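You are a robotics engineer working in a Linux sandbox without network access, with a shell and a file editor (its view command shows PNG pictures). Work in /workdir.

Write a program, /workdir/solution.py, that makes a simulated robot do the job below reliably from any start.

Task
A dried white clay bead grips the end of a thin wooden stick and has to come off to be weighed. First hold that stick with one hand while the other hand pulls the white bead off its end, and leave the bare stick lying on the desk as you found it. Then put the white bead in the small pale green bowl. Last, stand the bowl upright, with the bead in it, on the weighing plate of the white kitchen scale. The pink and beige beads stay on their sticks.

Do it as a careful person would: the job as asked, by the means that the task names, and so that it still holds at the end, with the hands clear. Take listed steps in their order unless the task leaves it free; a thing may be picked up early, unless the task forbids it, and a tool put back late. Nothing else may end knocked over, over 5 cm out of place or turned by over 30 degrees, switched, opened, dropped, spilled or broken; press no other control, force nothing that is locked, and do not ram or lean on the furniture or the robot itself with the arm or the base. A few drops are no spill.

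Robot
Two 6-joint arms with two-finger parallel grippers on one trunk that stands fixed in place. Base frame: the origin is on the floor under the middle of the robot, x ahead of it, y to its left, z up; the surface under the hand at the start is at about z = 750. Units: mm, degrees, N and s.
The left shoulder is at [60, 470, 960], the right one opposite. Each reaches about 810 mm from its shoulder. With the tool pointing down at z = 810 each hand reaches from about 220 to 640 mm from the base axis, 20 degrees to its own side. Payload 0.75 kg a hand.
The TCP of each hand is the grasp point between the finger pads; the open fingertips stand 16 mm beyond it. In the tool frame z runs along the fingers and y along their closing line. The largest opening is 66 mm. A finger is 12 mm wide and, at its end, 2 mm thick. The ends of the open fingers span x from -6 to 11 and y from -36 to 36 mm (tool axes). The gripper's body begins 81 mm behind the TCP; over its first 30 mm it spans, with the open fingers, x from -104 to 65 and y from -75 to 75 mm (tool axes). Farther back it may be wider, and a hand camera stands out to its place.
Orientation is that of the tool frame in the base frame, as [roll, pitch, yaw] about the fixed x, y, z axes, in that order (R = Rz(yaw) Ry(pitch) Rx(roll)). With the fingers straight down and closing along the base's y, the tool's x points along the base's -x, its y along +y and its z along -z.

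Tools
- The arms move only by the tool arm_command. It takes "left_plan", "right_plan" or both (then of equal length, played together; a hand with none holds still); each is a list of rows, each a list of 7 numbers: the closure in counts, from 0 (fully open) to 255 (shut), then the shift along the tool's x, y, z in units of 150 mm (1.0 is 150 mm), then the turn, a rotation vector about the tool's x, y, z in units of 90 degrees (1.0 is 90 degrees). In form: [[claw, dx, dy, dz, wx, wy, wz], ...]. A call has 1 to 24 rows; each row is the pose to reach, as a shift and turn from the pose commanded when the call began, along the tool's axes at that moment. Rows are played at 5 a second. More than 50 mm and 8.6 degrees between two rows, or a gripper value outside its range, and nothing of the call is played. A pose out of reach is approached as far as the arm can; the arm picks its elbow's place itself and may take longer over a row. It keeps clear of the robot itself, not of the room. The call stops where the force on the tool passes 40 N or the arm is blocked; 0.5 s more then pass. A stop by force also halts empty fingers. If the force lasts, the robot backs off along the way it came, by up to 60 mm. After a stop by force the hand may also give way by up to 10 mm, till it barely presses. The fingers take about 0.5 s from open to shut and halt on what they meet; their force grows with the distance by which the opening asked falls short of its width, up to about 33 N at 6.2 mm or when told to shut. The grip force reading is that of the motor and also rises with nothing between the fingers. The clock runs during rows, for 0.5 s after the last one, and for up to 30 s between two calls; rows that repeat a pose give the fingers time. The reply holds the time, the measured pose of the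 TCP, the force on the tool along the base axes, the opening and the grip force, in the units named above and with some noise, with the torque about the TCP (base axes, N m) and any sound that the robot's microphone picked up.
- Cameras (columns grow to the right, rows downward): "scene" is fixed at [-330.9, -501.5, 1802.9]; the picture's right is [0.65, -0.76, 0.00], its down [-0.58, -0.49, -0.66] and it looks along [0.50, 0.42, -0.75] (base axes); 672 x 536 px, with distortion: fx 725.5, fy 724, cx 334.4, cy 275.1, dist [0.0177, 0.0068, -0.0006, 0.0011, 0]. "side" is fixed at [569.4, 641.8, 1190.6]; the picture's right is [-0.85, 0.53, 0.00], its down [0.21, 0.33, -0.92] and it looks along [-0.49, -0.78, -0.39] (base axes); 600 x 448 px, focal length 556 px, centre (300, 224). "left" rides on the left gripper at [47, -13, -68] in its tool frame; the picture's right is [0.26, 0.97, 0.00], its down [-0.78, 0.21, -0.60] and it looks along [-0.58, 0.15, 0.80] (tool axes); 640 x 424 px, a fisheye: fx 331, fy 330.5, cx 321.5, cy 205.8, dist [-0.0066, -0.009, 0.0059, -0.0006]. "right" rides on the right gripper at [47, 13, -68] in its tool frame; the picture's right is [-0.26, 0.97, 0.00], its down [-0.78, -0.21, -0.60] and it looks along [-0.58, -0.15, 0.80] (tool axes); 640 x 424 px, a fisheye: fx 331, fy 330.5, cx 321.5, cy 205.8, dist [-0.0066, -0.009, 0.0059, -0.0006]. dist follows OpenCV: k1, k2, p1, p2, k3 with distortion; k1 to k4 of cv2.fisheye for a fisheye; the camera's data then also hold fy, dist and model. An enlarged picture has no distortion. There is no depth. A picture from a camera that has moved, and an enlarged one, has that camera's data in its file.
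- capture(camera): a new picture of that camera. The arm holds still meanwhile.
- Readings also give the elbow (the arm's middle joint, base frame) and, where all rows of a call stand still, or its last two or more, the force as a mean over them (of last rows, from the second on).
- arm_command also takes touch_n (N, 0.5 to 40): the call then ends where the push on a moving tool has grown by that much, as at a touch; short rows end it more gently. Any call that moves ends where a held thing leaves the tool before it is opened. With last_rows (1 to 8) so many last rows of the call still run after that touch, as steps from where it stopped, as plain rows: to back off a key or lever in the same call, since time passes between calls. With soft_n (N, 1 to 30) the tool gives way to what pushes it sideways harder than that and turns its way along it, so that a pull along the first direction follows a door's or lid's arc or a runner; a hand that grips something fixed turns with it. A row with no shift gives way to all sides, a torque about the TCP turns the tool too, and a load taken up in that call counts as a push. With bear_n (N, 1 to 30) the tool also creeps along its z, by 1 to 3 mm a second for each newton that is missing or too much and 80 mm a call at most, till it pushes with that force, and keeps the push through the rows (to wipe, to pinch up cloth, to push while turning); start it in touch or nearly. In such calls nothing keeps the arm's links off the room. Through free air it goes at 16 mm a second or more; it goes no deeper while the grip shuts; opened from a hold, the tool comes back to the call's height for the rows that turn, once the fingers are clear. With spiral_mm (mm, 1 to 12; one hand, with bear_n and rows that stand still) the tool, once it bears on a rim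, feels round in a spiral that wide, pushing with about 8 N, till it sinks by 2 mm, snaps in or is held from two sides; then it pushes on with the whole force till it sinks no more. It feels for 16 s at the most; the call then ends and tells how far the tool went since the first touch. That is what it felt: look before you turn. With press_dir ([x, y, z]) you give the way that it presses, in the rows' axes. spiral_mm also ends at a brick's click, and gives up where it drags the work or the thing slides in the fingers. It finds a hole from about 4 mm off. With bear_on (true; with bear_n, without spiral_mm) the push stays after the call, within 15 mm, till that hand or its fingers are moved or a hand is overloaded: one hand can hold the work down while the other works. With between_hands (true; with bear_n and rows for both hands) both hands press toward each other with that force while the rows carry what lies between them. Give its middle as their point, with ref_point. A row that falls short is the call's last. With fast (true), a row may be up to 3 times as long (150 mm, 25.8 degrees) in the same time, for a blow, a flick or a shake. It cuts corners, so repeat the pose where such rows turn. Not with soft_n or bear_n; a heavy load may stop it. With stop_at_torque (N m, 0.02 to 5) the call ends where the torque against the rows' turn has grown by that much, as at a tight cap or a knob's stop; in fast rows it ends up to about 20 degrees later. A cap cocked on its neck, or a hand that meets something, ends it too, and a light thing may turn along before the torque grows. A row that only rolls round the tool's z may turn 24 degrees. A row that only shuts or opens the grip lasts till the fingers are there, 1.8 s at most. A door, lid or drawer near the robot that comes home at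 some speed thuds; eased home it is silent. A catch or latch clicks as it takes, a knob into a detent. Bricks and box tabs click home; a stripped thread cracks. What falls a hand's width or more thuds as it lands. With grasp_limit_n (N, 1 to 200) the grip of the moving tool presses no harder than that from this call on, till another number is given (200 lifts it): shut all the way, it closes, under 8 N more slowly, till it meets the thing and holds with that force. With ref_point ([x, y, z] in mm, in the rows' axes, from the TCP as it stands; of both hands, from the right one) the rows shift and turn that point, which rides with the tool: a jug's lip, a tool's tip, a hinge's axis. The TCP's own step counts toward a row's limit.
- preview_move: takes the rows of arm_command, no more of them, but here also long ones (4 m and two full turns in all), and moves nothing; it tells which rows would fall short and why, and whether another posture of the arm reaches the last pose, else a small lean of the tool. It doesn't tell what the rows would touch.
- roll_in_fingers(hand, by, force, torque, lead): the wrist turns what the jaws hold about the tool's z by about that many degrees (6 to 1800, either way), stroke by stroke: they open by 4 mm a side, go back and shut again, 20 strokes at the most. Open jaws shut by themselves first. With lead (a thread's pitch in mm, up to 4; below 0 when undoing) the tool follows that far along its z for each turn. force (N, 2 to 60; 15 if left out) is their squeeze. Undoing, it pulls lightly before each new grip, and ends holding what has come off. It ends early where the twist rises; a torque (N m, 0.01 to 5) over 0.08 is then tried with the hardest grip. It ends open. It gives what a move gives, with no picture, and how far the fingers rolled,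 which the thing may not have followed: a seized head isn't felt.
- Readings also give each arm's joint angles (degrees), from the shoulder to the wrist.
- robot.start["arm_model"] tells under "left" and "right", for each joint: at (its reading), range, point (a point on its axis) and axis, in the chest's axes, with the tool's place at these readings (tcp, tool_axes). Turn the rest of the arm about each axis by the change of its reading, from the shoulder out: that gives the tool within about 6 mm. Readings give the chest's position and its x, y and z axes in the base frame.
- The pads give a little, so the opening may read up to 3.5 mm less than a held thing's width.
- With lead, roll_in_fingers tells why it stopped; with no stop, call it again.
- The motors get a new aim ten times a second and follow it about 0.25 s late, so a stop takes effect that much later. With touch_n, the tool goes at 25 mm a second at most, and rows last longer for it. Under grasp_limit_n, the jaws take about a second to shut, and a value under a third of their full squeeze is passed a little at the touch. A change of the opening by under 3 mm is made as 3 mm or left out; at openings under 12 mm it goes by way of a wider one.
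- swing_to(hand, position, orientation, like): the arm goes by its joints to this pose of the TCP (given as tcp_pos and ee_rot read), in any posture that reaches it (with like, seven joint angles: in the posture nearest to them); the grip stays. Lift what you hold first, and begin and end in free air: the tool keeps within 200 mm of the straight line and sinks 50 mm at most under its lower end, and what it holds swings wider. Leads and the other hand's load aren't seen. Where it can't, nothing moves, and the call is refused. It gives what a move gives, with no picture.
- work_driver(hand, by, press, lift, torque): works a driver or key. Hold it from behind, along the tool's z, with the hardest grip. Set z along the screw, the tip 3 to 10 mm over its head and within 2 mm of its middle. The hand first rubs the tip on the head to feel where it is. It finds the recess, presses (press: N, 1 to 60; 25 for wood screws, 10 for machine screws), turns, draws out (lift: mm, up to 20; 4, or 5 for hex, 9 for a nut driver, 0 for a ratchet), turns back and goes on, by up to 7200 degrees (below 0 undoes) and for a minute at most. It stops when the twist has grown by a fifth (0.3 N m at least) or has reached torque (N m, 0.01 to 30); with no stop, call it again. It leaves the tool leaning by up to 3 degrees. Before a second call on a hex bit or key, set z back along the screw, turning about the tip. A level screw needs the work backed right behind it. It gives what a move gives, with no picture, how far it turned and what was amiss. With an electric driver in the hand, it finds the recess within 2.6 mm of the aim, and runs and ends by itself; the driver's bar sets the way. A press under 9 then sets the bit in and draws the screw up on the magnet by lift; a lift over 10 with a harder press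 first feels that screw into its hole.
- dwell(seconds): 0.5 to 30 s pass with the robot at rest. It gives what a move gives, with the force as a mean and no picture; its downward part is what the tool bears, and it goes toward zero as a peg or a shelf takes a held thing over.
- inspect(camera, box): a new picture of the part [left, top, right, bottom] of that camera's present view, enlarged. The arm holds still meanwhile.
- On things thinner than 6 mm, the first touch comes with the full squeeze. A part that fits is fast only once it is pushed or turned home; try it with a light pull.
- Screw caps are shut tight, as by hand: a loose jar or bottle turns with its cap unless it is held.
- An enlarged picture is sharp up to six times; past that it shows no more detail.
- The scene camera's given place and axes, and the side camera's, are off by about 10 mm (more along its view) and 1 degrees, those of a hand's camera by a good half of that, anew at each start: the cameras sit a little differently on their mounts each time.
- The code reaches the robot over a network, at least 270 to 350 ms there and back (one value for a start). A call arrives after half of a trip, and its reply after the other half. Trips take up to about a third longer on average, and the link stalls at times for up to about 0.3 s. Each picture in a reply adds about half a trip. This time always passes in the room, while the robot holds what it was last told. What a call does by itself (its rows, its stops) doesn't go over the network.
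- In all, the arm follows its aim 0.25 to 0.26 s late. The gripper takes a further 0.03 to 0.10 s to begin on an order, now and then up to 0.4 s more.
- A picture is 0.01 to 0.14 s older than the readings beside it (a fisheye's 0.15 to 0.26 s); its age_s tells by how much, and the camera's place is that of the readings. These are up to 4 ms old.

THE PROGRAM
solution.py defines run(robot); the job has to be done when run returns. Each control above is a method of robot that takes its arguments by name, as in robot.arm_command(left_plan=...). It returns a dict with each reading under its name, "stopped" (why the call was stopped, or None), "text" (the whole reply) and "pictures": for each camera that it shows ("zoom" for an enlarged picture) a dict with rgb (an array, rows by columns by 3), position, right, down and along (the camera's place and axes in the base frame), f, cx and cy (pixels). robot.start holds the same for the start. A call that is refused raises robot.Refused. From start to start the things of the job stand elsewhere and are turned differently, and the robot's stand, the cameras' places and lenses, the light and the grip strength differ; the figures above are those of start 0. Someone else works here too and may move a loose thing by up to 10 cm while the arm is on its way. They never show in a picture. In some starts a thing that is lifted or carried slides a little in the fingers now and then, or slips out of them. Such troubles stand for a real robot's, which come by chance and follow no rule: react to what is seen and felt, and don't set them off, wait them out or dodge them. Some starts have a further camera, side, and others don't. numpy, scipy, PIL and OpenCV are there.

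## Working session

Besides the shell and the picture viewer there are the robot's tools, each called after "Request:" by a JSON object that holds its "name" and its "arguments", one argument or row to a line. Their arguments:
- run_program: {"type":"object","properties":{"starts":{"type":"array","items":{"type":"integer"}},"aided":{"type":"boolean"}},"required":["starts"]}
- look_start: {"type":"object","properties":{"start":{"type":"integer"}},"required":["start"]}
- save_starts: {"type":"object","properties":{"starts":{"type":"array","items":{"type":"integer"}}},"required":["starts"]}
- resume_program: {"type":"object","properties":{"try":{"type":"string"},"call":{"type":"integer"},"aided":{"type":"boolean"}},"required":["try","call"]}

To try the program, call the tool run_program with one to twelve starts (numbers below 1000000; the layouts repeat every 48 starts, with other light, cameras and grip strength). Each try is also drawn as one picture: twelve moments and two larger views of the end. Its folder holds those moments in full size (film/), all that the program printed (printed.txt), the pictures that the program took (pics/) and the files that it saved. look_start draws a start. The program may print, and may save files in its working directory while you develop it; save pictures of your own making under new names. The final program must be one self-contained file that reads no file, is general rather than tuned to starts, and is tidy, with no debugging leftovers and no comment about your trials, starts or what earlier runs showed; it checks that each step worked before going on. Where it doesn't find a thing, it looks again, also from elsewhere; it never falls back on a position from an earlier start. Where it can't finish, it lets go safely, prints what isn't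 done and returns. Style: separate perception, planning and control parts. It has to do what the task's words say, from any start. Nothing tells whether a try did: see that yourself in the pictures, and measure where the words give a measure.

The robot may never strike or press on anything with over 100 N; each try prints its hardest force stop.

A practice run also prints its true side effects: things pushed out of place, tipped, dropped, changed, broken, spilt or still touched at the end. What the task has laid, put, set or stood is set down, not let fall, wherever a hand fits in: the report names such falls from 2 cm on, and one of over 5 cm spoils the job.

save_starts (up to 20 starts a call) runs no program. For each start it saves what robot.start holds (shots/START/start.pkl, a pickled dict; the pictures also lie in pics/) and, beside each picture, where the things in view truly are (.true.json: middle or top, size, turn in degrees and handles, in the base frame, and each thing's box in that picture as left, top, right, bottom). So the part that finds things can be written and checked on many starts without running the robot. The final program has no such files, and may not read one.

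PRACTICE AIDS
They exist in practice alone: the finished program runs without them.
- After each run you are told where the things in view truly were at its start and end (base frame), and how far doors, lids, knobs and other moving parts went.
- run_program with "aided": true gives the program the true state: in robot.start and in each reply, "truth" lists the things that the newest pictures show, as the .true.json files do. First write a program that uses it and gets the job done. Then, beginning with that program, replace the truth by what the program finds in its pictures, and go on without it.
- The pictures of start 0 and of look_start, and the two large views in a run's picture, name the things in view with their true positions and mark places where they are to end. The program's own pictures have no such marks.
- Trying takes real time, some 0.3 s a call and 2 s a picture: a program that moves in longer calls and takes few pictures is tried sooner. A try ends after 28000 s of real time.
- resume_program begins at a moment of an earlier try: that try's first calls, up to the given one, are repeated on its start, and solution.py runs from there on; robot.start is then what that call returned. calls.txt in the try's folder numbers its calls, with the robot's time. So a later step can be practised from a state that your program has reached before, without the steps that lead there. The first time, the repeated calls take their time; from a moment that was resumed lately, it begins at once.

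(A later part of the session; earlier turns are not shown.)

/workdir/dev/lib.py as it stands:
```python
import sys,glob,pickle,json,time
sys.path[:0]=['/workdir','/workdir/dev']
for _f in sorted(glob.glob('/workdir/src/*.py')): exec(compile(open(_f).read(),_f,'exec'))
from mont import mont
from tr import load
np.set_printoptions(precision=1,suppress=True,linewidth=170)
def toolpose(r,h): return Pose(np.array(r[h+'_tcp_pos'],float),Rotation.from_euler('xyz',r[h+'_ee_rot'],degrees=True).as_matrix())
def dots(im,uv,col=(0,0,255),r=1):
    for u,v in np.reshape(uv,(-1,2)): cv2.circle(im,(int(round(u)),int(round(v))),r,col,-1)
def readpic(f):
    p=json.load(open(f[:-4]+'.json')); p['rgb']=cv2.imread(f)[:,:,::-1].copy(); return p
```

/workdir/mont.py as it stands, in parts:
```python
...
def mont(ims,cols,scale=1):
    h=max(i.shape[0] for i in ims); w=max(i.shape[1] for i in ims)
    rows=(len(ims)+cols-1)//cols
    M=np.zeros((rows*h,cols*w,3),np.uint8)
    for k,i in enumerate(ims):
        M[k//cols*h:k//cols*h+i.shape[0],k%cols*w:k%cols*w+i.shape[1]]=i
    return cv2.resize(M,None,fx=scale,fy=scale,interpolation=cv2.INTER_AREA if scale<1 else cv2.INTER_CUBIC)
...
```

Request:
{"name": "run_program", "arguments": {
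  "starts": [700032,700083,700134,700185,700236,700287,700338,700389,700440,700491,700542,700593]
}}

```text
start 700032: the program ran to its end; ended at 196 s after 122 calls; force stops 0; side effects: none; picture: runs/036_start700032/film.png
truly, at the start (base frame, mm): white bead stick middle [333.0, -14.0, 756.0], turned -90.0 degrees; white clay bead middle [296.0, -29.0, 760.0], turned -90.0 degrees; bead bowl top [319.0, -279.0, 757.0], turned 56.0 degrees; bead bowl middle [319.0, -279.0, 767.0], turned 56.0 degrees; kitchen scale pan top [328.0, 200.0, 768.0], turned -90.0 degrees; tablet next key middle [557.0, -368.0, 852.0], slid to -0.0 (shut 0.0, open 1.0); tablet back key middle [545.0, -356.0, 827.0], slid to -0.0 (shut 0.0, open 1.0); tablet power key middle [527.0, -337.0, 787.0], slid to -0.0 (shut 0.0, open 1.0); kitchen scale tare button middle [247.0, 161.0, 769.0], slid to -0.0 (shut 0.0, open 2.0); pointed clay offcut middle [485.0, -29.0, 755.0]; kitchen scale middle [310.0, 200.0, 759.0], turned -90.0 degrees; white tablet middle [608.0, -294.0, 818.0], turned -136.0 degrees; large display base middle [500.0, -510.0, 802.0], turned -90.0 degrees; tablet holder middle [611.0, -297.0, 817.0], turned to 0.1 degrees (shut 0.0, open -45.0); green modelling tool middle [483.0, -128.0, 756.0], turned 37.0 degrees; blue clay ball middle [465.0, 235.0, 769.0]
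truly, at the end (base frame, mm): white bead stick middle [332.0, -15.0, 752.0], turned -70.0 degrees; white clay bead middle [319.0, 190.0, 786.0], turned 19.0 degrees; bead bowl top [331.0, 196.0, 775.0], turned 105.0 degrees; bead bowl middle [331.0, 196.0, 785.0], turned 105.0 degrees; kitchen scale pan top [328.0, 200.0, 768.0], turned -90.0 degrees; kitchen scale middle [310.0, 200.0, 759.0], turned -90.0 degrees; kitchen scale tare button middle [247.0, 161.0, 769.0], slid to -0.0 (shut 0.0, open 2.0); blue clay ball middle [465.0, 235.0, 769.0]; clear clay roller middle [495.0, 363.0, 762.0], turned -89.0 degrees; clear rolling paddle middle [465.0, 445.0, 767.0], turned -94.0 degrees; tablet back key middle [545.0, -356.0, 827.0], slid to -0.0 (shut 0.0, open 1.0); tablet next key middle [557.0, -368.0, 852.0], slid to -0.0 (shut 0.0, open 1.0); tablet power key middle [527.0, -337.0, 787.0], slid to -0.0 (shut 0.0, open 1.0); white work tile middle [495.0, 260.0, 753.0], turned -88.0 degrees; pink clay ball middle [530.0, 295.0, 768.0]; large display base middle [500.0, -510.0, 802.0], turned -90.0 degrees
truly, parts that move: tablet next key slides from 0 (shut) to 1 (open) mm: -0 at the start, -0 to -0 on the way, -0 at the end; tablet back key slides from 0 (shut) to 1 (open) mm: -0 at the start, -0 to -0 on the way, -0 at the end; tablet power key slides from 0 (shut) to 1 (open) mm: -0 at the start, -0 to -0 on the way, -0 at the end; kitchen scale tare button slides from 0 (shut) to 2 (open) mm: -0 at the start, -0 to -0 on the way, -0 at the end; tablet holder turns from 0 (shut) to -45 (open) degrees: 0.1 at the start, 0.1 to 0.1 on the way, 0.1 at the end; turntable plate turns from 0 (shut) to 360 (open) degrees: -0 at the start, -0 to -0 on the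 way, -0 at the end

start 700083: the program ran to its end; ended at 199 s after 119 calls; force stops 0; side effects: none; picture: runs/036_start700083/film.png
truly, at the start (base frame, mm): white bead stick middle [333.0, 36.0, 756.0], turned -90.0 degrees; white clay bead middle [296.0, 21.0, 760.0], turned -90.0 degrees; bead bowl top [240.0, -196.0, 757.0], turned 138.0 degrees; bead bowl middle [240.0, -196.0, 767.0], turned 138.0 degrees; kitchen scale pan top [328.0, 250.0, 768.0], turned -90.0 degrees; kitchen scale tare button middle [247.0, 211.0, 769.0], slid to -0.0 (shut 0.0, open 2.0); kitchen scale middle [310.0, 250.0, 759.0], turned -90.0 degrees; pointed clay offcut middle [485.0, 21.0, 755.0]; clay trimming middle [455.0, -44.0, 754.0], turned -90.0 degrees; clay trimming middle [452.0, -55.0, 753.0], turned -90.0 degrees; lamp head middle [652.0, -140.0, 1115.0], turned to 15.0 degrees (shut 0.0, open 30.0); blue clay ball middle [465.0, 285.0, 769.0]; green modelling tool middle [483.0, -78.0, 756.0], turned 37.0 degrees; tablet next key middle [557.0, -318.0, 852.0], slid to -0.0 (shut 0.0, open 1.0); tablet back key middle [545.0, -306.0, 827.0], slid to -0.0 (shut 0.0, open 1.0); creased clay boot middle [553.0, -28.0, 758.0]
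truly, at the end (base frame, mm): white bead stick middle [332.0, 36.0, 752.0], turned -69.0 degrees; white clay bead middle [322.0, 263.0, 785.0], turned -39.0 degrees; bead bowl top [330.0, 250.0, 775.0], turned -171.0 degrees; bead bowl middle [330.0, 250.0, 785.0], turned -171.0 degrees; kitchen scale pan top [328.0, 250.0, 768.0], turned -90.0 degrees; kitchen scale middle [310.0, 250.0, 759.0], turned -90.0 degrees; kitchen scale tare button middle [247.0, 211.0, 769.0], slid to -0.0 (shut 0.0, open 2.0); blue clay ball middle [465.0, 285.0, 769.0]; white work tile middle [495.0, 310.0, 753.0], turned -88.0 degrees; tablet back key middle [545.0, -306.0, 827.0], slid to -0.0 (shut 0.0, open 1.0); tablet next key middle [557.0, -318.0, 852.0], slid to -0.0 (shut 0.0, open 1.0); large display base middle [500.0, -460.0, 802.0], turned -90.0 degrees; clear clay roller middle [495.0, 413.0, 762.0], turned -89.0 degrees; turntable plate middle [500.0, -460.0, 791.0], turned to -0.0 degrees (shut 0.0, open 360.0); tablet power key middle [527.0, -287.0, 787.0], slid to -0.0 (shut 0.0, open 1.0); pink clay ball middle [530.0, 345.0, 768.0]
truly, parts that move: kitchen scale tare button slides from 0 (shut) to 2 (open) mm: -0 at the start, -0 to -0 on the way, -0 at the end; lamp head turns from 0 (shut) to 30 (open) degrees: 15 at the start, 15 to 15 on the way, 15 at the end; tablet next key slides from 0 (shut) to 1 (open) mm: -0 at the start, -0 to -0 on the way, -0 at the end; tablet back key slides from 0 (shut) to 1 (open) mm: -0 at the start, -0 to -0 on the way, -0 at the end; tablet power key slides from 0 (shut) to 1 (open) mm: -0 at the start, -0 to -0 on the way, -0 at the end; turntable plate turns from 0 (shut) to 360 (open) degrees: -0 at the start, -0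 to -0 on the way, -0 at the end

start 700134: the program ran to its end; ended at 205 s after 124 calls; force stops 0; side effects: none; picture: runs/036_start700134/film.png
truly, at the start (base frame, mm): white bead stick middle [333.0, 36.0, 756.0], turned -90.0 degrees; white clay bead middle [296.0, 21.0, 760.0], turned -90.0 degrees; bead bowl top [347.0, -248.0, 757.0], turned 25.0 degrees; bead bowl middle [347.0, -248.0, 767.0], turned 25.0 degrees; kitchen scale pan top [328.0, 250.0, 768.0], turned -90.0 degrees; pointed clay offcut middle [485.0, 21.0, 755.0]; kitchen scale tare button middle [247.0, 211.0, 769.0], slid to -0.0 (shut 0.0, open 2.0); kitchen scale middle [310.0, 250.0, 759.0], turned -90.0 degrees; tablet next key middle [557.0, -318.0, 852.0], slid to -0.0 (shut 0.0, open 1.0); tablet back key middle [545.0, -306.0, 827.0], slid to -0.0 (shut 0.0, open 1.0); green modelling tool middle [483.0, -78.0, 756.0], turned 37.0 degrees; tablet power key middle [527.0, -287.0, 787.0], slid to -0.0 (shut 0.0, open 1.0); lamp head middle [652.0, -140.0, 1115.0], turned to 15.0 degrees (shut 0.0, open 30.0); creased clay boot middle [553.0, -28.0, 758.0]; steel detail rod middle [544.0, -120.0, 756.0], turned 36.0 degrees; white tablet middle [608.0, -244.0, 818.0], turned -136.0 degrees
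truly, at the end (base frame, mm): white bead stick middle [333.0, 34.0, 752.0], turned -68.0 degrees; white clay bead middle [353.0, 253.0, 785.0], turned -145.0 degrees; bead bowl top [337.0, 255.0, 775.0], turned 58.0 degrees; bead bowl middle [337.0, 255.0, 785.0], turned 58.0 degrees; kitchen scale pan top [328.0, 250.0, 768.0], turned -90.0 degrees; kitchen scale middle [310.0, 250.0, 759.0], turned -90.0 degrees; kitchen scale tare button middle [247.0, 211.0, 769.0], slid to -0.0 (shut 0.0, open 2.0); blue clay ball middle [465.0, 285.0, 769.0]; white work tile middle [495.0, 310.0, 753.0], turned -88.0 degrees; tablet back key middle [545.0, -306.0, 827.0], slid to -0.0 (shut 0.0, open 1.0); tablet next key middle [557.0, -318.0, 852.0], slid to -0.0 (shut 0.0, open 1.0); clear clay roller middle [495.0, 413.0, 762.0], turned -89.0 degrees; large display base middle [500.0, -460.0, 802.0], turned -90.0 degrees; tablet power key middle [527.0, -287.0, 787.0], slid to -0.0 (shut 0.0, open 1.0); turntable plate middle [500.0, -460.0, 791.0], turned to -0.0 degrees (shut 0.0, open 360.0); pink clay ball middle [530.0, 345.0, 768.0]
truly, parts that move: kitchen scale tare button slides from 0 (shut) to 2 (open) mm: -0 at the start, -0 to -0 on the way, -0 at the end; tablet next key slides from 0 (shut) to 1 (open) mm: -0 at the start, -0 to -0 on the way, -0 at the end; tablet back key slides from 0 (shut) to 1 (open) mm: -0 at the start, -0 to -0 on the way, -0 at the end; tablet power key slides from 0 (shut) to 1 (open) mm: -0 at the start, -0 to -0 on the way, -0 at the end; lamp head turns from 0 (shut) to 30 (open) degrees: 15 at the start, 15 to 15 on the way, 15 at the end; turntable plate turns from 0 (shut) to 360 (open) degrees: -0 at the start, -0 to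 -0 on the way, -0 at the end; tablet holder turns from 0 (shut) to -45 (open) degrees: 0.1 at the start, 0.1 to 0.1 on the way, 0.1 at the end

start 700185: the program ran to its end; ended at 210 s after 121 calls; force stops 0; side effects: none; picture: runs/036_start700185/film.png
truly, at the start (base frame, mm): white bead stick middle [483.0, -14.0, 756.0], turned -90.0 degrees; white clay bead middle [446.0, -29.0, 760.0], turned -90.0 degrees; bead bowl top [379.0, -151.0, 757.0], turned -130.0 degrees; bead bowl middle [379.0, -151.0, 767.0], turned -130.0 degrees; kitchen scale pan top [478.0, 200.0, 768.0], turned -90.0 degrees; kitchen scale tare button middle [397.0, 161.0, 769.0], slid to -0.0 (shut 0.0, open 2.0); kitchen scale middle [460.0, 200.0, 759.0], turned -90.0 degrees; blue clay ball middle [615.0, 235.0, 769.0]; white work tile middle [645.0, 260.0, 753.0], turned -88.0 degrees; black clay ball middle [688.0, 225.0, 765.0]; pink clay ball middle [680.0, 295.0, 768.0]; pointed clay offcut middle [635.0, -29.0, 755.0]; clear clay roller middle [645.0, 363.0, 762.0], turned -89.0 degrees; green modelling tool middle [633.0, -128.0, 756.0], turned 37.0 degrees
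truly, at the end (base frame, mm): white bead stick middle [486.0, -20.0, 752.0], turned 109.0 degrees; white clay bead middle [474.0, 205.0, 786.0], turned -8.0 degrees; bead bowl top [478.0, 204.0, 775.0], turned -92.0 degrees; bead bowl middle [478.0, 204.0, 785.0], turned -92.0 degrees; kitchen scale pan top [478.0, 200.0, 768.0], turned -90.0 degrees; kitchen scale tare button middle [397.0, 161.0, 769.0], slid to -0.0 (shut 0.0, open 2.0); kitchen scale middle [460.0, 200.0, 759.0], turned -90.0 degrees; blue clay ball middle [615.0, 235.0, 769.0]; striped work cloth middle [414.0, 632.0, 752.0], its own corners [[300.0, 728.0, 751.0], [314.0, 525.0, 751.0], [523.0, 542.0, 751.0], [506.0, 744.0, 753.0]], 94% lying open; clear rolling paddle middle [615.0, 445.0, 767.0], turned -94.0 degrees; clear clay roller middle [645.0, 363.0, 762.0], turned -89.0 degrees; white work tile middle [645.0, 260.0, 753.0], turned -88.0 degrees; tablet power key middle [677.0, -337.0, 787.0], slid to -0.0 (shut 0.0, open 1.0); offcut tub lid middle [610.0, 555.0, 792.0], turned -82.0 degrees; tablet back key middle [695.0, -356.0, 827.0], slid to -0.0 (shut 0.0, open 1.0); large display base middle [650.0, -510.0, 802.0], turned -90.0 degrees
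truly, parts that move: kitchen scale tare button slides from 0 (shut) to 2 (open) mm: -0 at the start, -0 to -0 on the way, -0 at the end; turntable plate turns from 0 (shut) to 360 (open) degrees: -0 at the start, -0 to -0 on the way, -0 at the end; tablet power key slides from 0 (shut) to 1 (open) mm: -0 at the start, -0 to -0 on the way, -0 at the end; tablet back key slides from 0 (shut) to 1 (open) mm: -0 at the start, -0 to -0 on the way, -0 at the end

start 700236: the program ran to its end; ended at 206 s after 125 calls; force stops 0; side effects: none; picture: runs/036_start700236/film.png
truly, at the start (base frame, mm): white bead stick middle [333.0, 86.0, 756.0], turned -90.0 degrees; white clay bead middle [296.0, 71.0, 760.0], turned -90.0 degrees; bead bowl top [277.0, -229.0, 757.0], turned -41.0 degrees; bead bowl middle [277.0, -229.0, 767.0], turned -41.0 degrees; kitchen scale pan top [328.0, 300.0, 768.0], turned -90.0 degrees; kitchen scale tare button middle [247.0, 261.0, 769.0], slid to -0.0 (shut 0.0, open 2.0); kitchen scale middle [310.0, 300.0, 759.0], turned -90.0 degrees; pointed clay offcut middle [485.0, 71.0, 755.0]; green modelling tool middle [483.0, -28.0, 756.0], turned 37.0 degrees; blue clay ball middle [465.0, 335.0, 769.0]; creased clay boot middle [553.0, 22.0, 758.0]; smooth clay boot middle [613.0, 111.0, 783.0]; black clay ball middle [538.0, 325.0, 765.0]; grey craft mat middle [565.0, 1.0, 751.0], turned -90.0 degrees; big clay offcut middle [552.0, -27.0, 755.0]; lamp head middle [652.0, -90.0, 1115.0], turned to 15.0 degrees (shut 0.0, open 30.0)
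truly, at the end (base frame, mm): white bead stick middle [332.0, 84.0, 752.0], turned -68.0 degrees; white clay bead middle [330.0, 301.0, 785.0], turned -39.0 degrees; bead bowl top [332.0, 292.0, 775.0], turned -36.0 degrees; bead bowl middle [332.0, 292.0, 785.0], turned -36.0 degrees; kitchen scale pan top [328.0, 300.0, 768.0], turned -90.0 degrees; kitchen scale middle [310.0, 300.0, 759.0], turned -90.0 degrees; kitchen scale tare button middle [247.0, 261.0, 769.0], slid to -0.0 (shut 0.0, open 2.0); blue clay ball middle [465.0, 335.0, 769.0]; large display base middle [500.0, -410.0, 802.0], turned -90.0 degrees; turntable plate middle [500.0, -410.0, 791.0], turned to -0.0 degrees (shut 0.0, open 360.0); white work tile middle [495.0, 360.0, 753.0], turned -88.0 degrees; tablet next key middle [557.0, -268.0, 852.0], slid to -0.0 (shut 0.0, open 1.0); tablet back key middle [545.0, -256.0, 827.0], slid to -0.0 (shut 0.0, open 1.0); modelling turntable middle [500.0, -410.0, 766.0], turned -90.0 degrees; clear clay roller middle [495.0, 463.0, 762.0], turned -89.0 degrees; pink clay ball middle [530.0, 395.0, 768.0]
truly, parts that move: kitchen scale tare button slides from 0 (shut) to 2 (open) mm: -0 at the start, -0 to -0 on the way, -0 at the end; lamp head turns from 0 (shut) to 30 (open) degrees: 15 at the start, 15 to 15 on the way, 15 at the end; turntable plate turns from 0 (shut) to 360 (open) degrees: -0 at the start, -0 to -0 on the way, -0 at the end; tablet next key slides from 0 (shut) to 1 (open) mm: -0 at the start, -0 to -0 on the way, -0 at the end; tablet back key slides from 0 (shut) to 1 (open) mm: -0 at the start, -0 to -0 on the way, -0 at the end; tablet power key slides from 0 (shut) to 1 (open) mm: -0 at the start, -0 to -0 on the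 way, -0 at the end

start 700287: the program ran to its end; ended at 171 s after 96 calls; force stops 0; side effects: none; picture: runs/036_start700287/film.png
truly, at the start (base frame, mm): white bead stick middle [383.0, -14.0, 756.0], turned -90.0 degrees; white clay bead middle [346.0, -29.0, 760.0], turned -90.0 degrees; bead bowl top [277.0, -138.0, 757.0], turned 153.0 degrees; bead bowl middle [277.0, -138.0, 767.0], turned 153.0 degrees; kitchen scale pan top [378.0, 200.0, 768.0], turned -90.0 degrees; kitchen scale tare button middle [297.0, 161.0, 769.0], slid to -0.0 (shut 0.0, open 2.0); green modelling tool middle [533.0, -128.0, 756.0], turned 37.0 degrees; kitchen scale middle [360.0, 200.0, 759.0], turned -90.0 degrees; tablet next key middle [607.0, -368.0, 852.0], slid to -0.0 (shut 0.0, open 1.0); tablet back key middle [595.0, -356.0, 827.0], slid to -0.0 (shut 0.0, open 1.0); lamp head middle [702.0, -190.0, 1115.0], turned to 15.0 degrees (shut 0.0, open 30.0); steel detail rod middle [594.0, -170.0, 756.0], turned 36.0 degrees; tablet power key middle [577.0, -337.0, 787.0], slid to -0.0 (shut 0.0, open 1.0); pointed clay offcut middle [535.0, -29.0, 755.0]; big clay offcut middle [602.0, -127.0, 755.0]; white tablet middle [658.0, -294.0, 818.0], turned -136.0 degrees
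truly, at the end (base frame, mm): white bead stick middle [383.0, -13.0, 752.0], turned -69.0 degrees; white clay bead middle [372.0, 187.0, 785.0], turned -12.0 degrees; bead bowl top [377.0, 203.0, 775.0], turned 173.0 degrees; bead bowl middle [377.0, 203.0, 785.0], turned 173.0 degrees; kitchen scale pan top [378.0, 200.0, 768.0], turned -90.0 degrees; kitchen scale middle [360.0, 200.0, 759.0], turned -90.0 degrees; kitchen scale tare button middle [297.0, 161.0, 769.0], slid to -0.0 (shut 0.0, open 2.0); blue clay ball middle [515.0, 235.0, 769.0]; clear rolling paddle middle [515.0, 445.0, 767.0], turned -94.0 degrees; clear clay roller middle [545.0, 363.0, 762.0], turned -89.0 degrees; white work tile middle [545.0, 260.0, 753.0], turned -88.0 degrees; tablet power key middle [577.0, -337.0, 787.0], slid to -0.0 (shut 0.0, open 1.0); tablet back key middle [595.0, -356.0, 827.0], slid to -0.0 (shut 0.0, open 1.0); tablet next key middle [607.0, -368.0, 852.0], slid to -0.0 (shut 0.0, open 1.0); pink clay ball middle [580.0, 295.0, 768.0]; large display base middle [550.0, -510.0, 802.0], turned -90.0 degrees
truly, parts that move: kitchen scale tare button slides from 0 (shut) to 2 (open) mm: -0 at the start, -0 to -0 on the way, -0 at the end; tablet next key slides from 0 (shut) to 1 (open) mm: -0 at the start, -0 to -0 on the way, -0 at the end; tablet back key slides from 0 (shut) to 1 (open) mm: -0 at the start, -0 to -0 on the way, -0 at the end; lamp head turns from 0 (shut) to 30 (open) degrees: 15 at the start, 15 to 15 on the way, 15 at the end; tablet power key slides from 0 (shut) to 1 (open) mm: -0 at the start, -0 to -0 on the way, -0 at the end; turntable plate turns from 0 (shut) to 360 (open) degrees: -0 at the start, -0 to -0 on the way, -0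 at the end

start 700338: the program ran to its end; ended at 215 s after 129 calls; force stops 0; side effects: none; picture: runs/036_start700338/film.png
truly, at the start (base frame, mm): white bead stick middle [333.0, -14.0, 756.0], turned -90.0 degrees; white clay bead middle [296.0, -29.0, 760.0], turned -90.0 degrees; bead bowl top [347.0, -276.0, 757.0], turned -164.0 degrees; bead bowl middle [347.0, -276.0, 767.0], turned -164.0 degrees; kitchen scale pan top [328.0, 200.0, 768.0], turned -90.0 degrees; kitchen scale tare button middle [247.0, 161.0, 769.0], slid to -0.0 (shut 0.0, open 2.0); kitchen scale middle [310.0, 200.0, 759.0], turned -90.0 degrees; blue clay ball middle [465.0, 235.0, 769.0]; tablet next key middle [557.0, -368.0, 852.0], slid to -0.0 (shut 0.0, open 1.0); pointed clay offcut middle [485.0, -29.0, 755.0]; tablet back key middle [545.0, -356.0, 827.0], slid to -0.0 (shut 0.0, open 1.0); lamp head middle [652.0, -190.0, 1115.0], turned to 15.0 degrees (shut 0.0, open 30.0); clay trimming middle [455.0, -94.0, 754.0], turned -90.0 degrees; black clay ball middle [538.0, 225.0, 765.0]; tablet power key middle [527.0, -337.0, 787.0], slid to -0.0 (shut 0.0, open 1.0); white work tile middle [495.0, 260.0, 753.0], turned -88.0 degrees
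truly, at the end (base frame, mm): white bead stick middle [332.0, -15.0, 752.0], turned -69.0 degrees; white clay bead middle [331.0, 202.0, 785.0], turned -74.0 degrees; bead bowl top [325.0, 187.0, 775.0], turned -107.0 degrees; bead bowl middle [325.0, 187.0, 785.0], turned -107.0 degrees; kitchen scale pan top [328.0, 200.0, 768.0], turned -90.0 degrees; kitchen scale middle [310.0, 200.0, 759.0], turned -90.0 degrees; blue clay ball middle [465.0, 235.0, 769.0]; kitchen scale tare button middle [247.0, 161.0, 769.0], slid to -0.0 (shut 0.0, open 2.0); clear clay roller middle [495.0, 363.0, 762.0], turned -89.0 degrees; clear rolling paddle middle [465.0, 445.0, 767.0], turned -94.0 degrees; tablet back key middle [545.0, -356.0, 827.0], slid to -0.0 (shut 0.0, open 1.0); tablet next key middle [557.0, -368.0, 852.0], slid to -0.0 (shut 0.0, open 1.0); tablet power key middle [527.0, -337.0, 787.0], slid to -0.0 (shut 0.0, open 1.0); white work tile middle [495.0, 260.0, 753.0], turned -88.0 degrees; pink clay ball middle [530.0, 295.0, 768.0]; large display base middle [500.0, -510.0, 802.0], turned -90.0 degrees
truly, parts that move: kitchen scale tare button slides from 0 (shut) to 2 (open) mm: -0 at the start, -0 to -0 on the way, -0 at the end; tablet next key slides from 0 (shut) to 1 (open) mm: -0 at the start, -0 to -0 on the way, -0 at the end; tablet back key slides from 0 (shut) to 1 (open) mm: -0 at the start, -0 to -0 on the way, -0 at the end; lamp head turns from 0 (shut) to 30 (open) degrees: 15 at the start, 15 to 15 on the way, 15 at the end; tablet power key slides from 0 (shut) to 1 (open) mm: -0 at the start, -0 to -0 on the way, -0 at the end; turntable plate turns from 0 (shut) to 360 (open) degrees: -0 at the start, -0 to -0 on the way, -0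 at the end; tablet holder turns from 0 (shut) to -45 (open) degrees: 0.1 at the start, 0.1 to 0.1 on the way, 0.1 at the end

start 700389: the program ran to its end; ended at 171 s after 101 calls; force stops 0; side effects: none; picture: runs/036_start700389/film.png
truly, at the start (base frame, mm): white bead stick middle [383.0, -14.0, 756.0], turned -90.0 degrees; white clay bead middle [346.0, -29.0, 760.0], turned -90.0 degrees; bead bowl top [312.0, -111.0, 757.0], turned 105.0 degrees; bead bowl middle [312.0, -111.0, 767.0], turned 105.0 degrees; kitchen scale pan top [378.0, 200.0, 768.0], turned -90.0 degrees; kitchen scale middle [360.0, 200.0, 759.0], turned -90.0 degrees; kitchen scale tare button middle [297.0, 161.0, 769.0], slid to -0.0 (shut 0.0, open 2.0); blue clay ball middle [515.0, 235.0, 769.0]; white work tile middle [545.0, 260.0, 753.0], turned -88.0 degrees; clay trimming middle [505.0, -94.0, 754.0], turned -90.0 degrees; black clay ball middle [588.0, 225.0, 765.0]; green modelling tool middle [533.0, -128.0, 756.0], turned 37.0 degrees; pink clay ball middle [580.0, 295.0, 768.0]; clear clay roller middle [545.0, 363.0, 762.0], turned -89.0 degrees; pointed clay offcut middle [535.0, -29.0, 755.0]; steel detail rod middle [594.0, -170.0, 756.0], turned 36.0 degrees
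truly, at the end (base frame, mm): white bead stick middle [382.0, -16.0, 752.0], turned -69.0 degrees; white clay bead middle [365.0, 191.0, 786.0], turned 20.0 degrees; bead bowl top [369.0, 191.0, 775.0], turned 130.0 degrees; bead bowl middle [369.0, 191.0, 785.0], turned 130.0 degrees; kitchen scale pan top [378.0, 200.0, 768.0], turned -90.0 degrees; kitchen scale middle [360.0, 200.0, 759.0], turned -90.0 degrees; kitchen scale tare button middle [297.0, 161.0, 769.0], slid to -0.0 (shut 0.0, open 2.0); blue clay ball middle [515.0, 235.0, 769.0]; clear rolling paddle middle [515.0, 445.0, 767.0], turned -94.0 degrees; clear clay roller middle [545.0, 363.0, 762.0], turned -89.0 degrees; white work tile middle [545.0, 260.0, 753.0], turned -88.0 degrees; tablet back key middle [595.0, -356.0, 827.0], slid to -0.0 (shut 0.0, open 1.0); tablet power key middle [577.0, -337.0, 787.0], slid to -0.0 (shut 0.0, open 1.0); tablet next key middle [607.0, -368.0, 852.0], slid to -0.0 (shut 0.0, open 1.0); large display base middle [550.0, -510.0, 802.0], turned -90.0 degrees; offcut tub lid middle [510.0, 555.0, 792.0], turned -82.0 degrees
truly, parts that move: kitchen scale tare button slides from 0 (shut) to 2 (open) mm: -0 at the start, -0 to -0 on the way, -0 at the end; tablet power key slides from 0 (shut) to 1 (open) mm: -0 at the start, -0 to -0 on the way, -0 at the end; tablet back key slides from 0 (shut) to 1 (open) mm: -0 at the start, -0 to -0 on the way, -0 at the end; tablet next key slides from 0 (shut) to 1 (open) mm: -0 at the start, -0 to -0 on the way, -0 at the end; turntable plate turns from 0 (shut) to 360 (open) degrees: -0 at the start, -0 to -0 on the way, -0 at the end

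start 700440: the program ran to its end; ended at 200 s after 128 calls; force stops 0; side effects: none; picture: runs/036_start700440/film.png
truly, at the start (base frame, mm): white bead stick middle [333.0, -14.0, 756.0], turned -90.0 degrees; white clay bead middle [296.0, -29.0, 760.0], turned -90.0 degrees; bead bowl top [300.0, -179.0, 757.0], turned -78.0 degrees; bead bowl middle [300.0, -179.0, 767.0], turned -78.0 degrees; kitchen scale pan top [328.0, 200.0, 768.0], turned -90.0 degrees; kitchen scale tare button middle [247.0, 161.0, 769.0], slid to -0.0 (shut 0.0, open 2.0); lamp head middle [652.0, -190.0, 1115.0], turned to 15.0 degrees (shut 0.0, open 30.0); tablet next key middle [557.0, -368.0, 852.0], slid to -0.0 (shut 0.0, open 1.0); tablet back key middle [545.0, -356.0, 827.0], slid to -0.0 (shut 0.0, open 1.0); kitchen scale middle [310.0, 200.0, 759.0], turned -90.0 degrees; tablet power key middle [527.0, -337.0, 787.0], slid to -0.0 (shut 0.0, open 1.0); green modelling tool middle [483.0, -128.0, 756.0], turned 37.0 degrees; steel detail rod middle [544.0, -170.0, 756.0], turned 36.0 degrees; white tablet middle [608.0, -294.0, 818.0], turned -136.0 degrees; tablet holder middle [611.0, -297.0, 817.0], turned to 0.1 degrees (shut 0.0, open -45.0); big clay offcut middle [552.0, -127.0, 755.0]
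truly, at the end (base frame, mm): white bead stick middle [333.0, -16.0, 752.0], turned -69.0 degrees; white clay bead middle [309.0, 187.0, 785.0], turned 179.0 degrees; bead bowl top [325.0, 188.0, 775.0], turned -50.0 degrees; bead bowl middle [325.0, 188.0, 785.0], turned -50.0 degrees; kitchen scale pan top [328.0, 200.0, 768.0], turned -90.0 degrees; kitchen scale middle [310.0, 200.0, 759.0], turned -90.0 degrees; blue clay ball middle [465.0, 235.0, 769.0]; kitchen scale tare button middle [247.0, 161.0, 769.0], slid to -0.0 (shut 0.0, open 2.0); clear clay roller middle [495.0, 363.0, 762.0], turned -89.0 degrees; clear rolling paddle middle [465.0, 445.0, 767.0], turned -94.0 degrees; tablet back key middle [545.0, -356.0, 827.0], slid to -0.0 (shut 0.0, open 1.0); tablet next key middle [557.0, -368.0, 852.0], slid to -0.0 (shut 0.0, open 1.0); tablet power key middle [527.0, -337.0, 787.0], slid to -0.0 (shut 0.0, open 1.0); white work tile middle [495.0, 260.0, 753.0], turned -88.0 degrees; pink clay ball middle [530.0, 295.0, 768.0]; large display base middle [500.0, -510.0, 802.0], turned -90.0 degrees
truly, parts that move: kitchen scale tare button slides from 0 (shut) to 2 (open) mm: -0 at the start, -0 to -0 on the way, -0 at the end; lamp head turns from 0 (shut) to 30 (open) degrees: 15 at the start, 15 to 15 on the way, 15 at the end; tablet next key slides from 0 (shut) to 1 (open) mm: -0 at the start, -0 to -0 on the way, -0 at the end; tablet back key slides from 0 (shut) to 1 (open) mm: -0 at the start, -0 to -0 on the way, -0 at the end; tablet power key slides from 0 (shut) to 1 (open) mm: -0 at the start, -0 to -0 on the way, -0 at the end; tablet holder turns from 0 (shut) to -45 (open) degrees: 0.1 at the start, 0.1 to 0.1 on the way, 0.1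 at the end; turntable plate turns from 0 (shut) to 360 (open) degrees: -0 at the start, -0 to -0 on the way, -0 at the end

start 700491: the program ran to its end; ended at 160 s after 95 calls; force stops 0; side effects: none; picture: runs/036_start700491/film.png
truly, at the start (base frame, mm): white bead stick middle [383.0, 86.0, 756.0], turned -90.0 degrees; white clay bead middle [346.0, 71.0, 760.0], turned -90.0 degrees; bead bowl top [311.0, -70.0, 757.0], turned -35.0 degrees; bead bowl middle [311.0, -70.0, 767.0], turned -35.0 degrees; kitchen scale pan top [378.0, 300.0, 768.0], turned -90.0 degrees; clay trimming middle [505.0, 6.0, 754.0], turned -90.0 degrees; kitchen scale middle [360.0, 300.0, 759.0], turned -90.0 degrees; green modelling tool middle [533.0, -28.0, 756.0], turned 37.0 degrees; blue clay ball middle [515.0, 335.0, 769.0]; kitchen scale tare button middle [297.0, 261.0, 769.0], slid to -0.0 (shut 0.0, open 2.0); white work tile middle [545.0, 360.0, 753.0], turned -88.0 degrees; pointed clay offcut middle [535.0, 71.0, 755.0]; steel detail rod middle [594.0, -70.0, 756.0], turned 36.0 degrees; pink clay ball middle [580.0, 395.0, 768.0]; black clay ball middle [588.0, 325.0, 765.0]; clear clay roller middle [545.0, 463.0, 762.0], turned -89.0 degrees
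truly, at the end (base frame, mm): white bead stick middle [384.0, 86.0, 752.0], turned -69.0 degrees; white clay bead middle [366.0, 310.0, 786.0], turned -37.0 degrees; bead bowl top [368.0, 303.0, 775.0], turned -47.0 degrees; bead bowl middle [368.0, 303.0, 785.0], turned -47.0 degrees; kitchen scale pan top [378.0, 300.0, 768.0], turned -90.0 degrees; kitchen scale tare button middle [297.0, 261.0, 769.0], slid to -0.0 (shut 0.0, open 2.0); kitchen scale middle [360.0, 300.0, 759.0], turned -90.0 degrees; blue clay ball middle [515.0, 335.0, 769.0]; large display base middle [550.0, -410.0, 802.0], turned -90.0 degrees; turntable plate middle [550.0, -410.0, 791.0], turned to -0.0 degrees (shut 0.0, open 360.0); modelling turntable middle [550.0, -410.0, 766.0], turned -90.0 degrees; white work tile middle [545.0, 360.0, 753.0], turned -88.0 degrees; tablet back key middle [595.0, -256.0, 827.0], slid to -0.0 (shut 0.0, open 1.0); tablet next key middle [607.0, -268.0, 852.0], slid to -0.0 (shut 0.0, open 1.0); tablet power key middle [577.0, -237.0, 787.0], slid to -0.0 (shut 0.0, open 1.0); pink paint pan middle [500.0, -535.0, 756.0], turned -90.0 degrees
truly, parts that move: kitchen scale tare button slides from 0 (shut) to 2 (open) mm: -0 at the start, -0 to -0 on the way, -0 at the end; tablet power key slides from 0 (shut) to 1 (open) mm: -0 at the start, -0 to -0 on the way, -0 at the end; turntable plate turns from 0 (shut) to 360 (open) degrees: -0 at the start, -0 to -0 on the way, -0 at the end; tablet back key slides from 0 (shut) to 1 (open) mm: -0 at the start, -0 to -0 on the way, -0 at the end; tablet next key slides from 0 (shut) to 1 (open) mm: -0 at the start, -0 to -0 on the way, -0 at the end

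start 700542: the program ran to its end; ended at 200 s after 117 calls; force stops 0; side effects: none; picture: runs/036_start700542/film.png
truly, at the start (base frame, mm): white bead stick middle [333.0, 36.0, 756.0], turned -90.0 degrees; white clay bead middle [296.0, 21.0, 760.0], turned -90.0 degrees; bead bowl top [293.0, -260.0, 757.0], turned 78.0 degrees; bead bowl middle [293.0, -260.0, 767.0], turned 78.0 degrees; kitchen scale pan top [328.0, 250.0, 768.0], turned -90.0 degrees; kitchen scale tare button middle [247.0, 211.0, 769.0], slid to -0.0 (shut 0.0, open 2.0); kitchen scale middle [310.0, 250.0, 759.0], turned -90.0 degrees; pointed clay offcut middle [485.0, 21.0, 755.0]; lamp head middle [652.0, -140.0, 1115.0], turned to 15.0 degrees (shut 0.0, open 30.0); blue clay ball middle [465.0, 285.0, 769.0]; clay trimming middle [455.0, -44.0, 754.0], turned -90.0 degrees; tablet next key middle [557.0, -318.0, 852.0], slid to -0.0 (shut 0.0, open 1.0); tablet back key middle [545.0, -306.0, 827.0], slid to -0.0 (shut 0.0, open 1.0); tablet power key middle [527.0, -287.0, 787.0], slid to -0.0 (shut 0.0, open 1.0); green modelling tool middle [483.0, -78.0, 756.0], turned 37.0 degrees; black clay ball middle [538.0, 275.0, 765.0]
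truly, at the end (base frame, mm): white bead stick middle [333.0, 36.0, 752.0], turned -68.0 degrees; white clay bead middle [322.0, 248.0, 785.0], turned -17.0 degrees; bead bowl top [333.0, 259.0, 775.0], turned 100.0 degrees; bead bowl middle [333.0, 259.0, 785.0], turned 100.0 degrees; kitchen scale pan top [328.0, 250.0, 768.0], turned -90.0 degrees; kitchen scale middle [310.0, 250.0, 759.0], turned -90.0 degrees; kitchen scale tare button middle [247.0, 211.0, 769.0], slid to -0.0 (shut 0.0, open 2.0); blue clay ball middle [465.0, 285.0, 769.0]; white work tile middle [495.0, 310.0, 753.0], turned -88.0 degrees; large display base middle [500.0, -460.0, 802.0], turned -90.0 degrees; tablet back key middle [545.0, -306.0, 827.0], slid to -0.0 (shut 0.0, open 1.0); tablet next key middle [557.0, -318.0, 852.0], slid to -0.0 (shut 0.0, open 1.0); clear clay roller middle [495.0, 413.0, 762.0], turned -89.0 degrees; turntable plate middle [500.0, -460.0, 791.0], turned to -0.0 degrees (shut 0.0, open 360.0); tablet power key middle [527.0, -287.0, 787.0], slid to -0.0 (shut 0.0, open 1.0); clear rolling paddle middle [465.0, 495.0, 767.0], turned -94.0 degrees
truly, parts that move: kitchen scale tare button slides from 0 (shut) to 2 (open) mm: -0 at the start, -0 to -0 on the way, -0 at the end; lamp head turns from 0 (shut) to 30 (open) degrees: 15 at the start, 15 to 15 on the way, 15 at the end; tablet next key slides from 0 (shut) to 1 (open) mm: -0 at the start, -0 to -0 on the way, -0 at the end; tablet back key slides from 0 (shut) to 1 (open) mm: -0 at the start, -0 to -0 on the way, -0 at the end; tablet power key slides from 0 (shut) to 1 (open) mm: -0 at the start, -0 to -0 on the way, -0 at the end; turntable plate turns from 0 (shut) to 360 (open) degrees: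 -0 at the start, -0 to -0 on the way, -0 at the end

start 700593: the program ran to its end; ended at 384 s after 250 calls; force stops 0; side effects: none; picture: runs/036_start700593/film.png
truly, at the start (base frame, mm): white bead stick middle [333.0, 86.0, 756.0], turned -90.0 degrees; white clay bead middle [296.0, 71.0, 760.0], turned -90.0 degrees; bead bowl top [327.0, -229.0, 757.0], turned 24.0 degrees; bead bowl middle [327.0, -229.0, 767.0], turned 24.0 degrees; kitchen scale pan top [328.0, 300.0, 768.0], turned -90.0 degrees; kitchen scale tare button middle [247.0, 261.0, 769.0], slid to -0.0 (shut 0.0, open 2.0); kitchen scale middle [310.0, 300.0, 759.0], turned -90.0 degrees; pointed clay offcut middle [485.0, 71.0, 755.0]; clay trimming middle [455.0, 6.0, 754.0], turned -90.0 degrees; green modelling tool middle [483.0, -28.0, 756.0], turned 37.0 degrees; blue clay ball middle [465.0, 335.0, 769.0]; creased clay boot middle [553.0, 22.0, 758.0]; smooth clay boot middle [613.0, 111.0, 783.0]; clay trimming middle [551.0, -9.0, 753.0], turned -90.0 degrees; grey craft mat middle [565.0, 1.0, 751.0], turned -90.0 degrees; big clay offcut middle [552.0, -27.0, 755.0]
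truly, at the end (base frame, mm): white bead stick middle [332.0, 85.0, 752.0], turned -68.0 degrees; white clay bead middle [375.0, 46.0, 767.0], turned -70.0 degrees; bead bowl top [375.0, 32.0, 757.0], turned -4.0 degrees; bead bowl middle [375.0, 32.0, 767.0], turned -4.0 degrees; kitchen scale pan top [328.0, 300.0, 768.0], turned -90.0 degrees; kitchen scale middle [310.0, 300.0, 759.0], turned -90.0 degrees; kitchen scale tare button middle [247.0, 261.0, 769.0], slid to -0.0 (shut 0.0, open 2.0); blue clay ball middle [465.0, 335.0, 769.0]; turntable plate middle [500.0, -410.0, 791.0], turned to -0.0 degrees (shut 0.0, open 360.0); modelling turntable middle [500.0, -410.0, 766.0], turned -90.0 degrees; white work tile middle [495.0, 360.0, 753.0], turned -88.0 degrees; tablet next key middle [557.0, -268.0, 852.0], slid to -0.0 (shut 0.0, open 1.0); tablet back key middle [545.0, -256.0, 827.0], slid to -0.0 (shut 0.0, open 1.0); tablet power key middle [527.0, -237.0, 787.0], slid to -0.0 (shut 0.0, open 1.0); clear clay roller middle [495.0, 463.0, 762.0], turned -89.0 degrees; pink clay ball middle [530.0, 395.0, 768.0]
truly, parts that move: kitchen scale tare button slides from 0 (shut) to 2 (open) mm: -0 at the start, -0 to -0 on the way, -0 at the end; lamp head turns from 0 (shut) to 30 (open) degrees: 15 at the start, 15 to 15 on the way, 15 at the end; tablet next key slides from 0 (shut) to 1 (open) mm: -0 at the start, -0 to -0 on the way, -0 at the end; turntable plate turns from 0 (shut) to 360 (open) degrees: -0 at the start, -0 to -0 on the way, -0 at the end; tablet back key slides from 0 (shut) to 1 (open) mm: -0 at the start, -0 to -0 on the way, -0 at the end; tablet power key slides from 0 (shut) to 1 (open) mm: -0 at the start, -0 to -0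 on the way, -0 at the end; tablet holder turns from 0 (shut) to -45 (open) degrees: 0.1 at the start, 0.1 to 0.1 on the way, 0.1 at the end
While trying to stand the bowl on the scale: the bead is not in the bowl.
While trying to put the bead in the bowl: the bowl went out of sight.
While trying to put the bead in the bowl: the bowl went out of sight.
While trying to put the bead in the bowl: the bowl went out of sight.
While trying to put the bead in the bowl: the bowl went out of sight.
While trying to put the bead in the bowl: the bowl went out of sight.
While trying to put the bead in the bowl: the bowl went out of sight.
While trying to put the bead in the bowl: the bowl went out of sight.
While trying to put the bead in the bowl: the bowl went out of sight.
While trying to put the bead in the bowl: the bowl went out of sight.
Not done: put the bead in the bowl.
Not done: stand the bowl on the scale.
```

```bash
cd /workdir; R=runs/036_start700593; ls $R; ls $R/pics | grep png | tr '\n' ' '; echo; head -130 $R/calls.txt | tr '\n' ';' | cut -c1-3200
```

```text
calls.txt
film
film.png
pics
printed.txt
solution.py
000_left.png 000_right.png 000_scene.png 000_side.png 001_scene.png 005_right.png 006_scene.png 010_left.png 014_left.png 016_left.png 031_right.png 033_right.png 036_right.png 038_right.png 060_left.png 063_right.png 066_right.png 070_right.png 078_right.png 080_right.png 082_right.png 085_right.png 087_right.png 091_right.png 096_right.png 098_right.png 108_right.png 109_scene.png 112_left.png 113_scene.png 115_left.png 117_left.png 120_left.png 122_left.png 128_left.png 137_left.png 141_left.png 144_left.png 146_left.png 147_scene.png 155_left.png 157_left.png 159_left.png 161_left.png 163_left.png 164_scene.png 167_right.png 170_left.png 173_left.png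 175_left.png 178_left.png 183_left.png 185_left.png 195_right.png 196_right.png 199_right.png 202_right.png 208_right.png 211_right.png 213_right.png 215_right.png 217_right.png 219_right.png 221_right.png 223_right.png 226_right.png 228_right.png 230_right.png 232_right.png 234_right.png 236_right.png 238_right.png 240_right.png 243_right.png 245_right.png 247_right.png 249_right.png 251_right.png 253_right.png 255_right.png 257_right.png 260_right.png 262_right.png 264_right.png 
1 0.8 s capture;2 3.8 s arm_command;3 6.6 s arm_command;4 7.0 s capture;5 7.7 s capture;6 11.7 s arm_command;7 14.4 s arm_command;8 14.8 s capture;9 17.3 s arm_command;10 21.5 s arm_command;11 21.9 s capture;12 24.6 s arm_command;13 24.9 s capture;14 28.0 s arm_command;15 29.5 s arm_command;16 31.2 s arm_command;17 32.5 s arm_command;18 33.6 s arm_command;19 35.4 s arm_command;20 37.7 s arm_command;21 39.3 s arm_command;22 45.0 s arm_command;23 46.7 s arm_command;24 47.1 s capture;25 48.8 s arm_command;26 49.2 s capture;27 51.0 s arm_command;28 51.4 s capture;29 53.0 s arm_command;30 53.4 s capture;31 55.8 s arm_command;32 57.1 s arm_command;33 58.8 s arm_command;34 60.9 s arm_command;35 63.8 s arm_command;36 69.3 s arm_command;37 70.8 s arm_command;38 72.5 s arm_command;39 73.9 s arm_command;40 74.9 s arm_command;41 76.6 s arm_command;42 78.5 s arm_command;43 80.1 s arm_command;44 82.0 s arm_command;45 85.9 s arm_command;46 86.2 s capture;47 89.1 s arm_command;48 90.5 s arm_command;49 90.9 s capture;50 92.5 s arm_command;51 93.0 s capture;52 94.8 s arm_command;53 96.9 s arm_command;54 97.2 s capture;55 99.2 s arm_command;56 100.8 s arm_command;57 102.2 s arm_command;58 103.9 s arm_command;59 108.9 s arm_command;60 109.3 s capture;61 110.8 s arm_command;62 111.2 s capture;63 113.5 s arm_command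;64 113.8 s capture;65 116.9 s arm_command;66 117.3 s capture;67 119.3 s arm_command;68 119.8 s capture;69 121.8 s arm_command;70 123.5 s arm_command;71 123.9 s capture;72 126.5 s arm_command;73 129.0 s arm_command;74 130.8 s arm_command;75 131.2 s capture;76 134.1 s arm_command;77 134.4 s capture;78 136.6 s arm_command;79 137.7 s arm_command;80 139.4 s arm_command;81 141.8 s arm_command;82 143.2 s arm_command;83 145.1 s arm_command;84 148.0 s arm_command;85 148.5 s capture;86 149.2 s capture;87 152.3 s arm_command;88 153.8 s arm_command;89 154.1 s capture;90 155.1 s capture;91 157.3 s arm_command;92 157.7 s capture;93 161.9 s arm_command;94 162.4 s capture;95 164.2 s arm_command;96 164.6 s capture;97 166.3 s arm_command;98 166.8 s capture;99 168.8 s arm_command;100 170.5 s arm_command;101 171.8 s arm_command;102 173.1 s arm_command;103 173.6 s capture;104 175.9 s arm_command;105 177.4 s arm_command;106 178.7 s arm_command;107 180.0 s arm_command;108 182.1 s arm_command;109 183.6 s arm_command;110 184.9 s arm_command;111 185.3 s capture;112 190.3 s arm_command;113 191.6 s arm_command;114 192.9 s arm_command;115 193.3 s capture;116 195.1 s arm_command;117 195.4 s capture;118 198.5 s arm_command;119 198.8 s capture;120 199.5 s capture;121 201.7 s arm_command;122 202.7 s arm_command;123 204.5 s arm_command;124 207.0 s arm_command;125 208.7 s arm_command;126 211.6 s arm_command;127 211.9 s capture;128 214.1 s arm_command;129 214.5 s capture;130 216.8 s arm_command;
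```

View /workdir/runs/036_start700593/film.png

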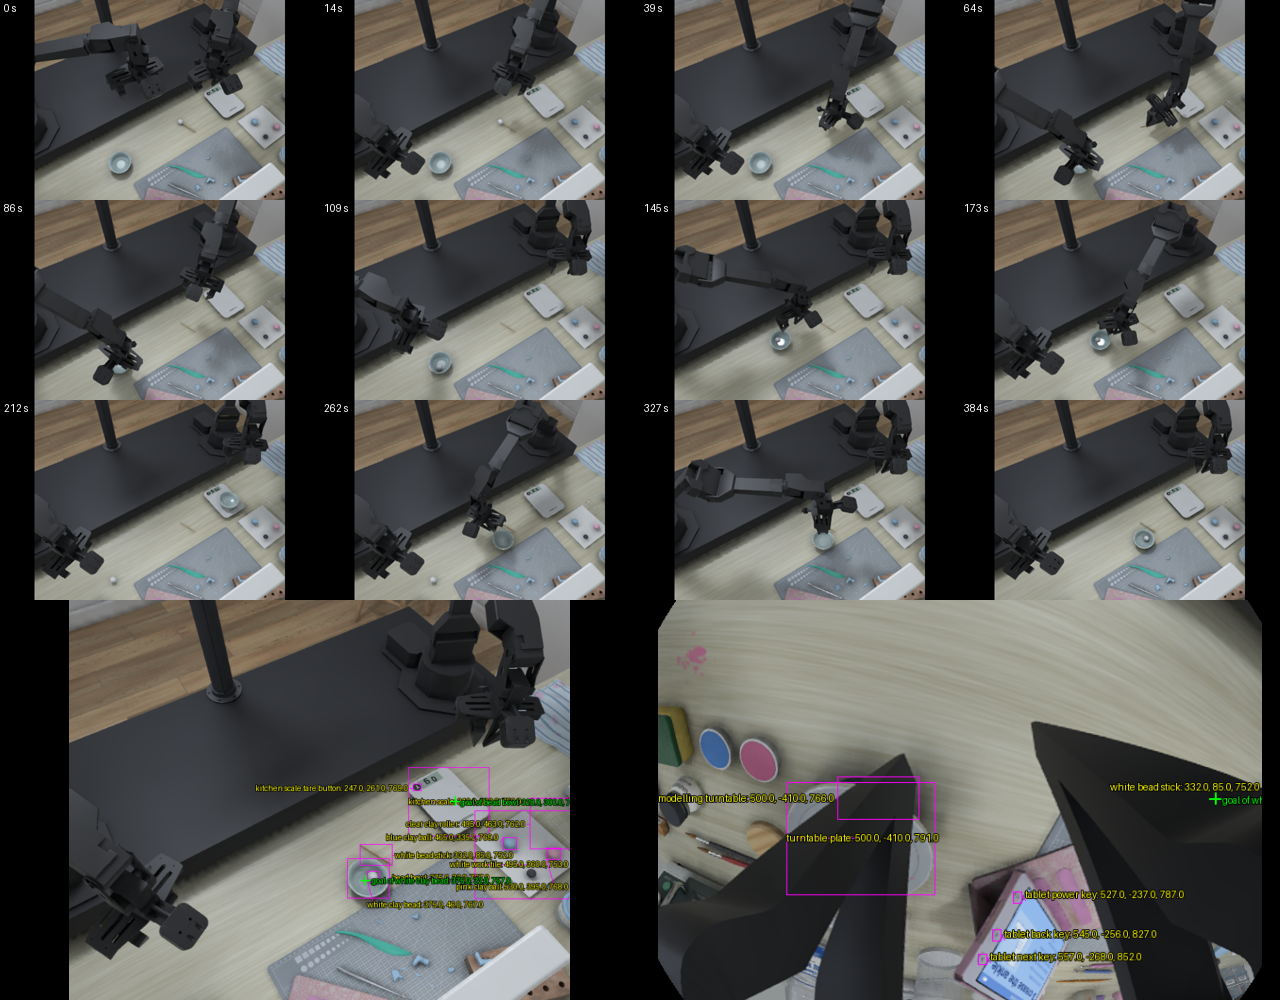

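```bash
cd /workdir; python3 -c "
import cv2,mont
ims=[cv2.imread('runs/036_start700593/pics/%s.png'%n) for n in ['122_left','128_left','137_left','141_left','202_right','208_right','211_right','213_right','215_right']]
cv2.imwrite('/tmp/m.png',mont.mont(ims,3,0.8))"; cat dev/mkreplay.py; cat dev/replay.py
```

```text
"""mkreplay.py RUN first last hand limit -> solution.py that repeats those calls"""
import sys,pickle
run,a,b,hand,limit=sys.argv[1],int(sys.argv[2]),int(sys.argv[3]),sys.argv[4],float(sys.argv[5])
L=pickle.load(open(run+'/log.pkl','rb'))
calls=[(name,kw) for n,name,kw,r in L if a<=n<=b]
open('/workdir/solution.py','w').write(f'''
CALLS={calls!r}
def run(robot):
    for i,(name,kw) in enumerate(CALLS):
        if i==0 and {limit}: kw['grasp_limit_n']={limit}
        r=getattr(robot,name)(**kw)
        if name=='arm_command': print({a}+i,r['t'],r['{hand}_tcp_pos'],r['{hand}_gripper_width'],r['{hand}_grasp_force'],[l for l in r['text'].split('\\n') if 'heard' in l])
    robot.capture(camera='{hand}')
''')
exec(open('/workdir/dev/lib.py').read())
cv2.setNumThreads(1)
def replay(run):
    """yields (call number, camera, picture file, view-maker)"""
    L=pickle.load(open(run+'/log.pkl','rb'))
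    files=[f for f in sorted(glob.glob(run+'/pics/*.png')) if not f.split('/')[-1].startswith('000')]
    start=dict(pickle.load(open('/workdir/shots/%d/start.pkl'%(int(run.split('start')[1])%48),'rb')))
    import os
    if os.path.exists(run+'/start.pkl'): start=pickle.load(open(run+'/start.pkl','rb'))
    start['pictures']={f.split('_')[-1][:-4]:readpic(f) for f in glob.glob(run+'/pics/000*.png')}
    class R:
        def capture(s,camera): return {'pictures':{camera:s.pic}}
    r=R(); r.start=start
    arms={h:Arm(h,start) for h in SHOULDERS}; cams=Cameras(r,arms); k=0
    for n,name,kw,rep in L:
        if name=='arm_command':
            for h,a in arms.items():
                a.read(rep)
                if h+'_plan' in kw: a.claw=round(kw[h+'_plan'][-1][0])
        elif name=='capture':
            r.pic=readpic(files[k]); assert files[k].endswith(kw['camera']+'.png')
            yield n,kw['camera'],files[k],cams.view(kw['camera']),r.pic,arms
            k+=1
def truth(i):
    return load(i%48)[1]
```

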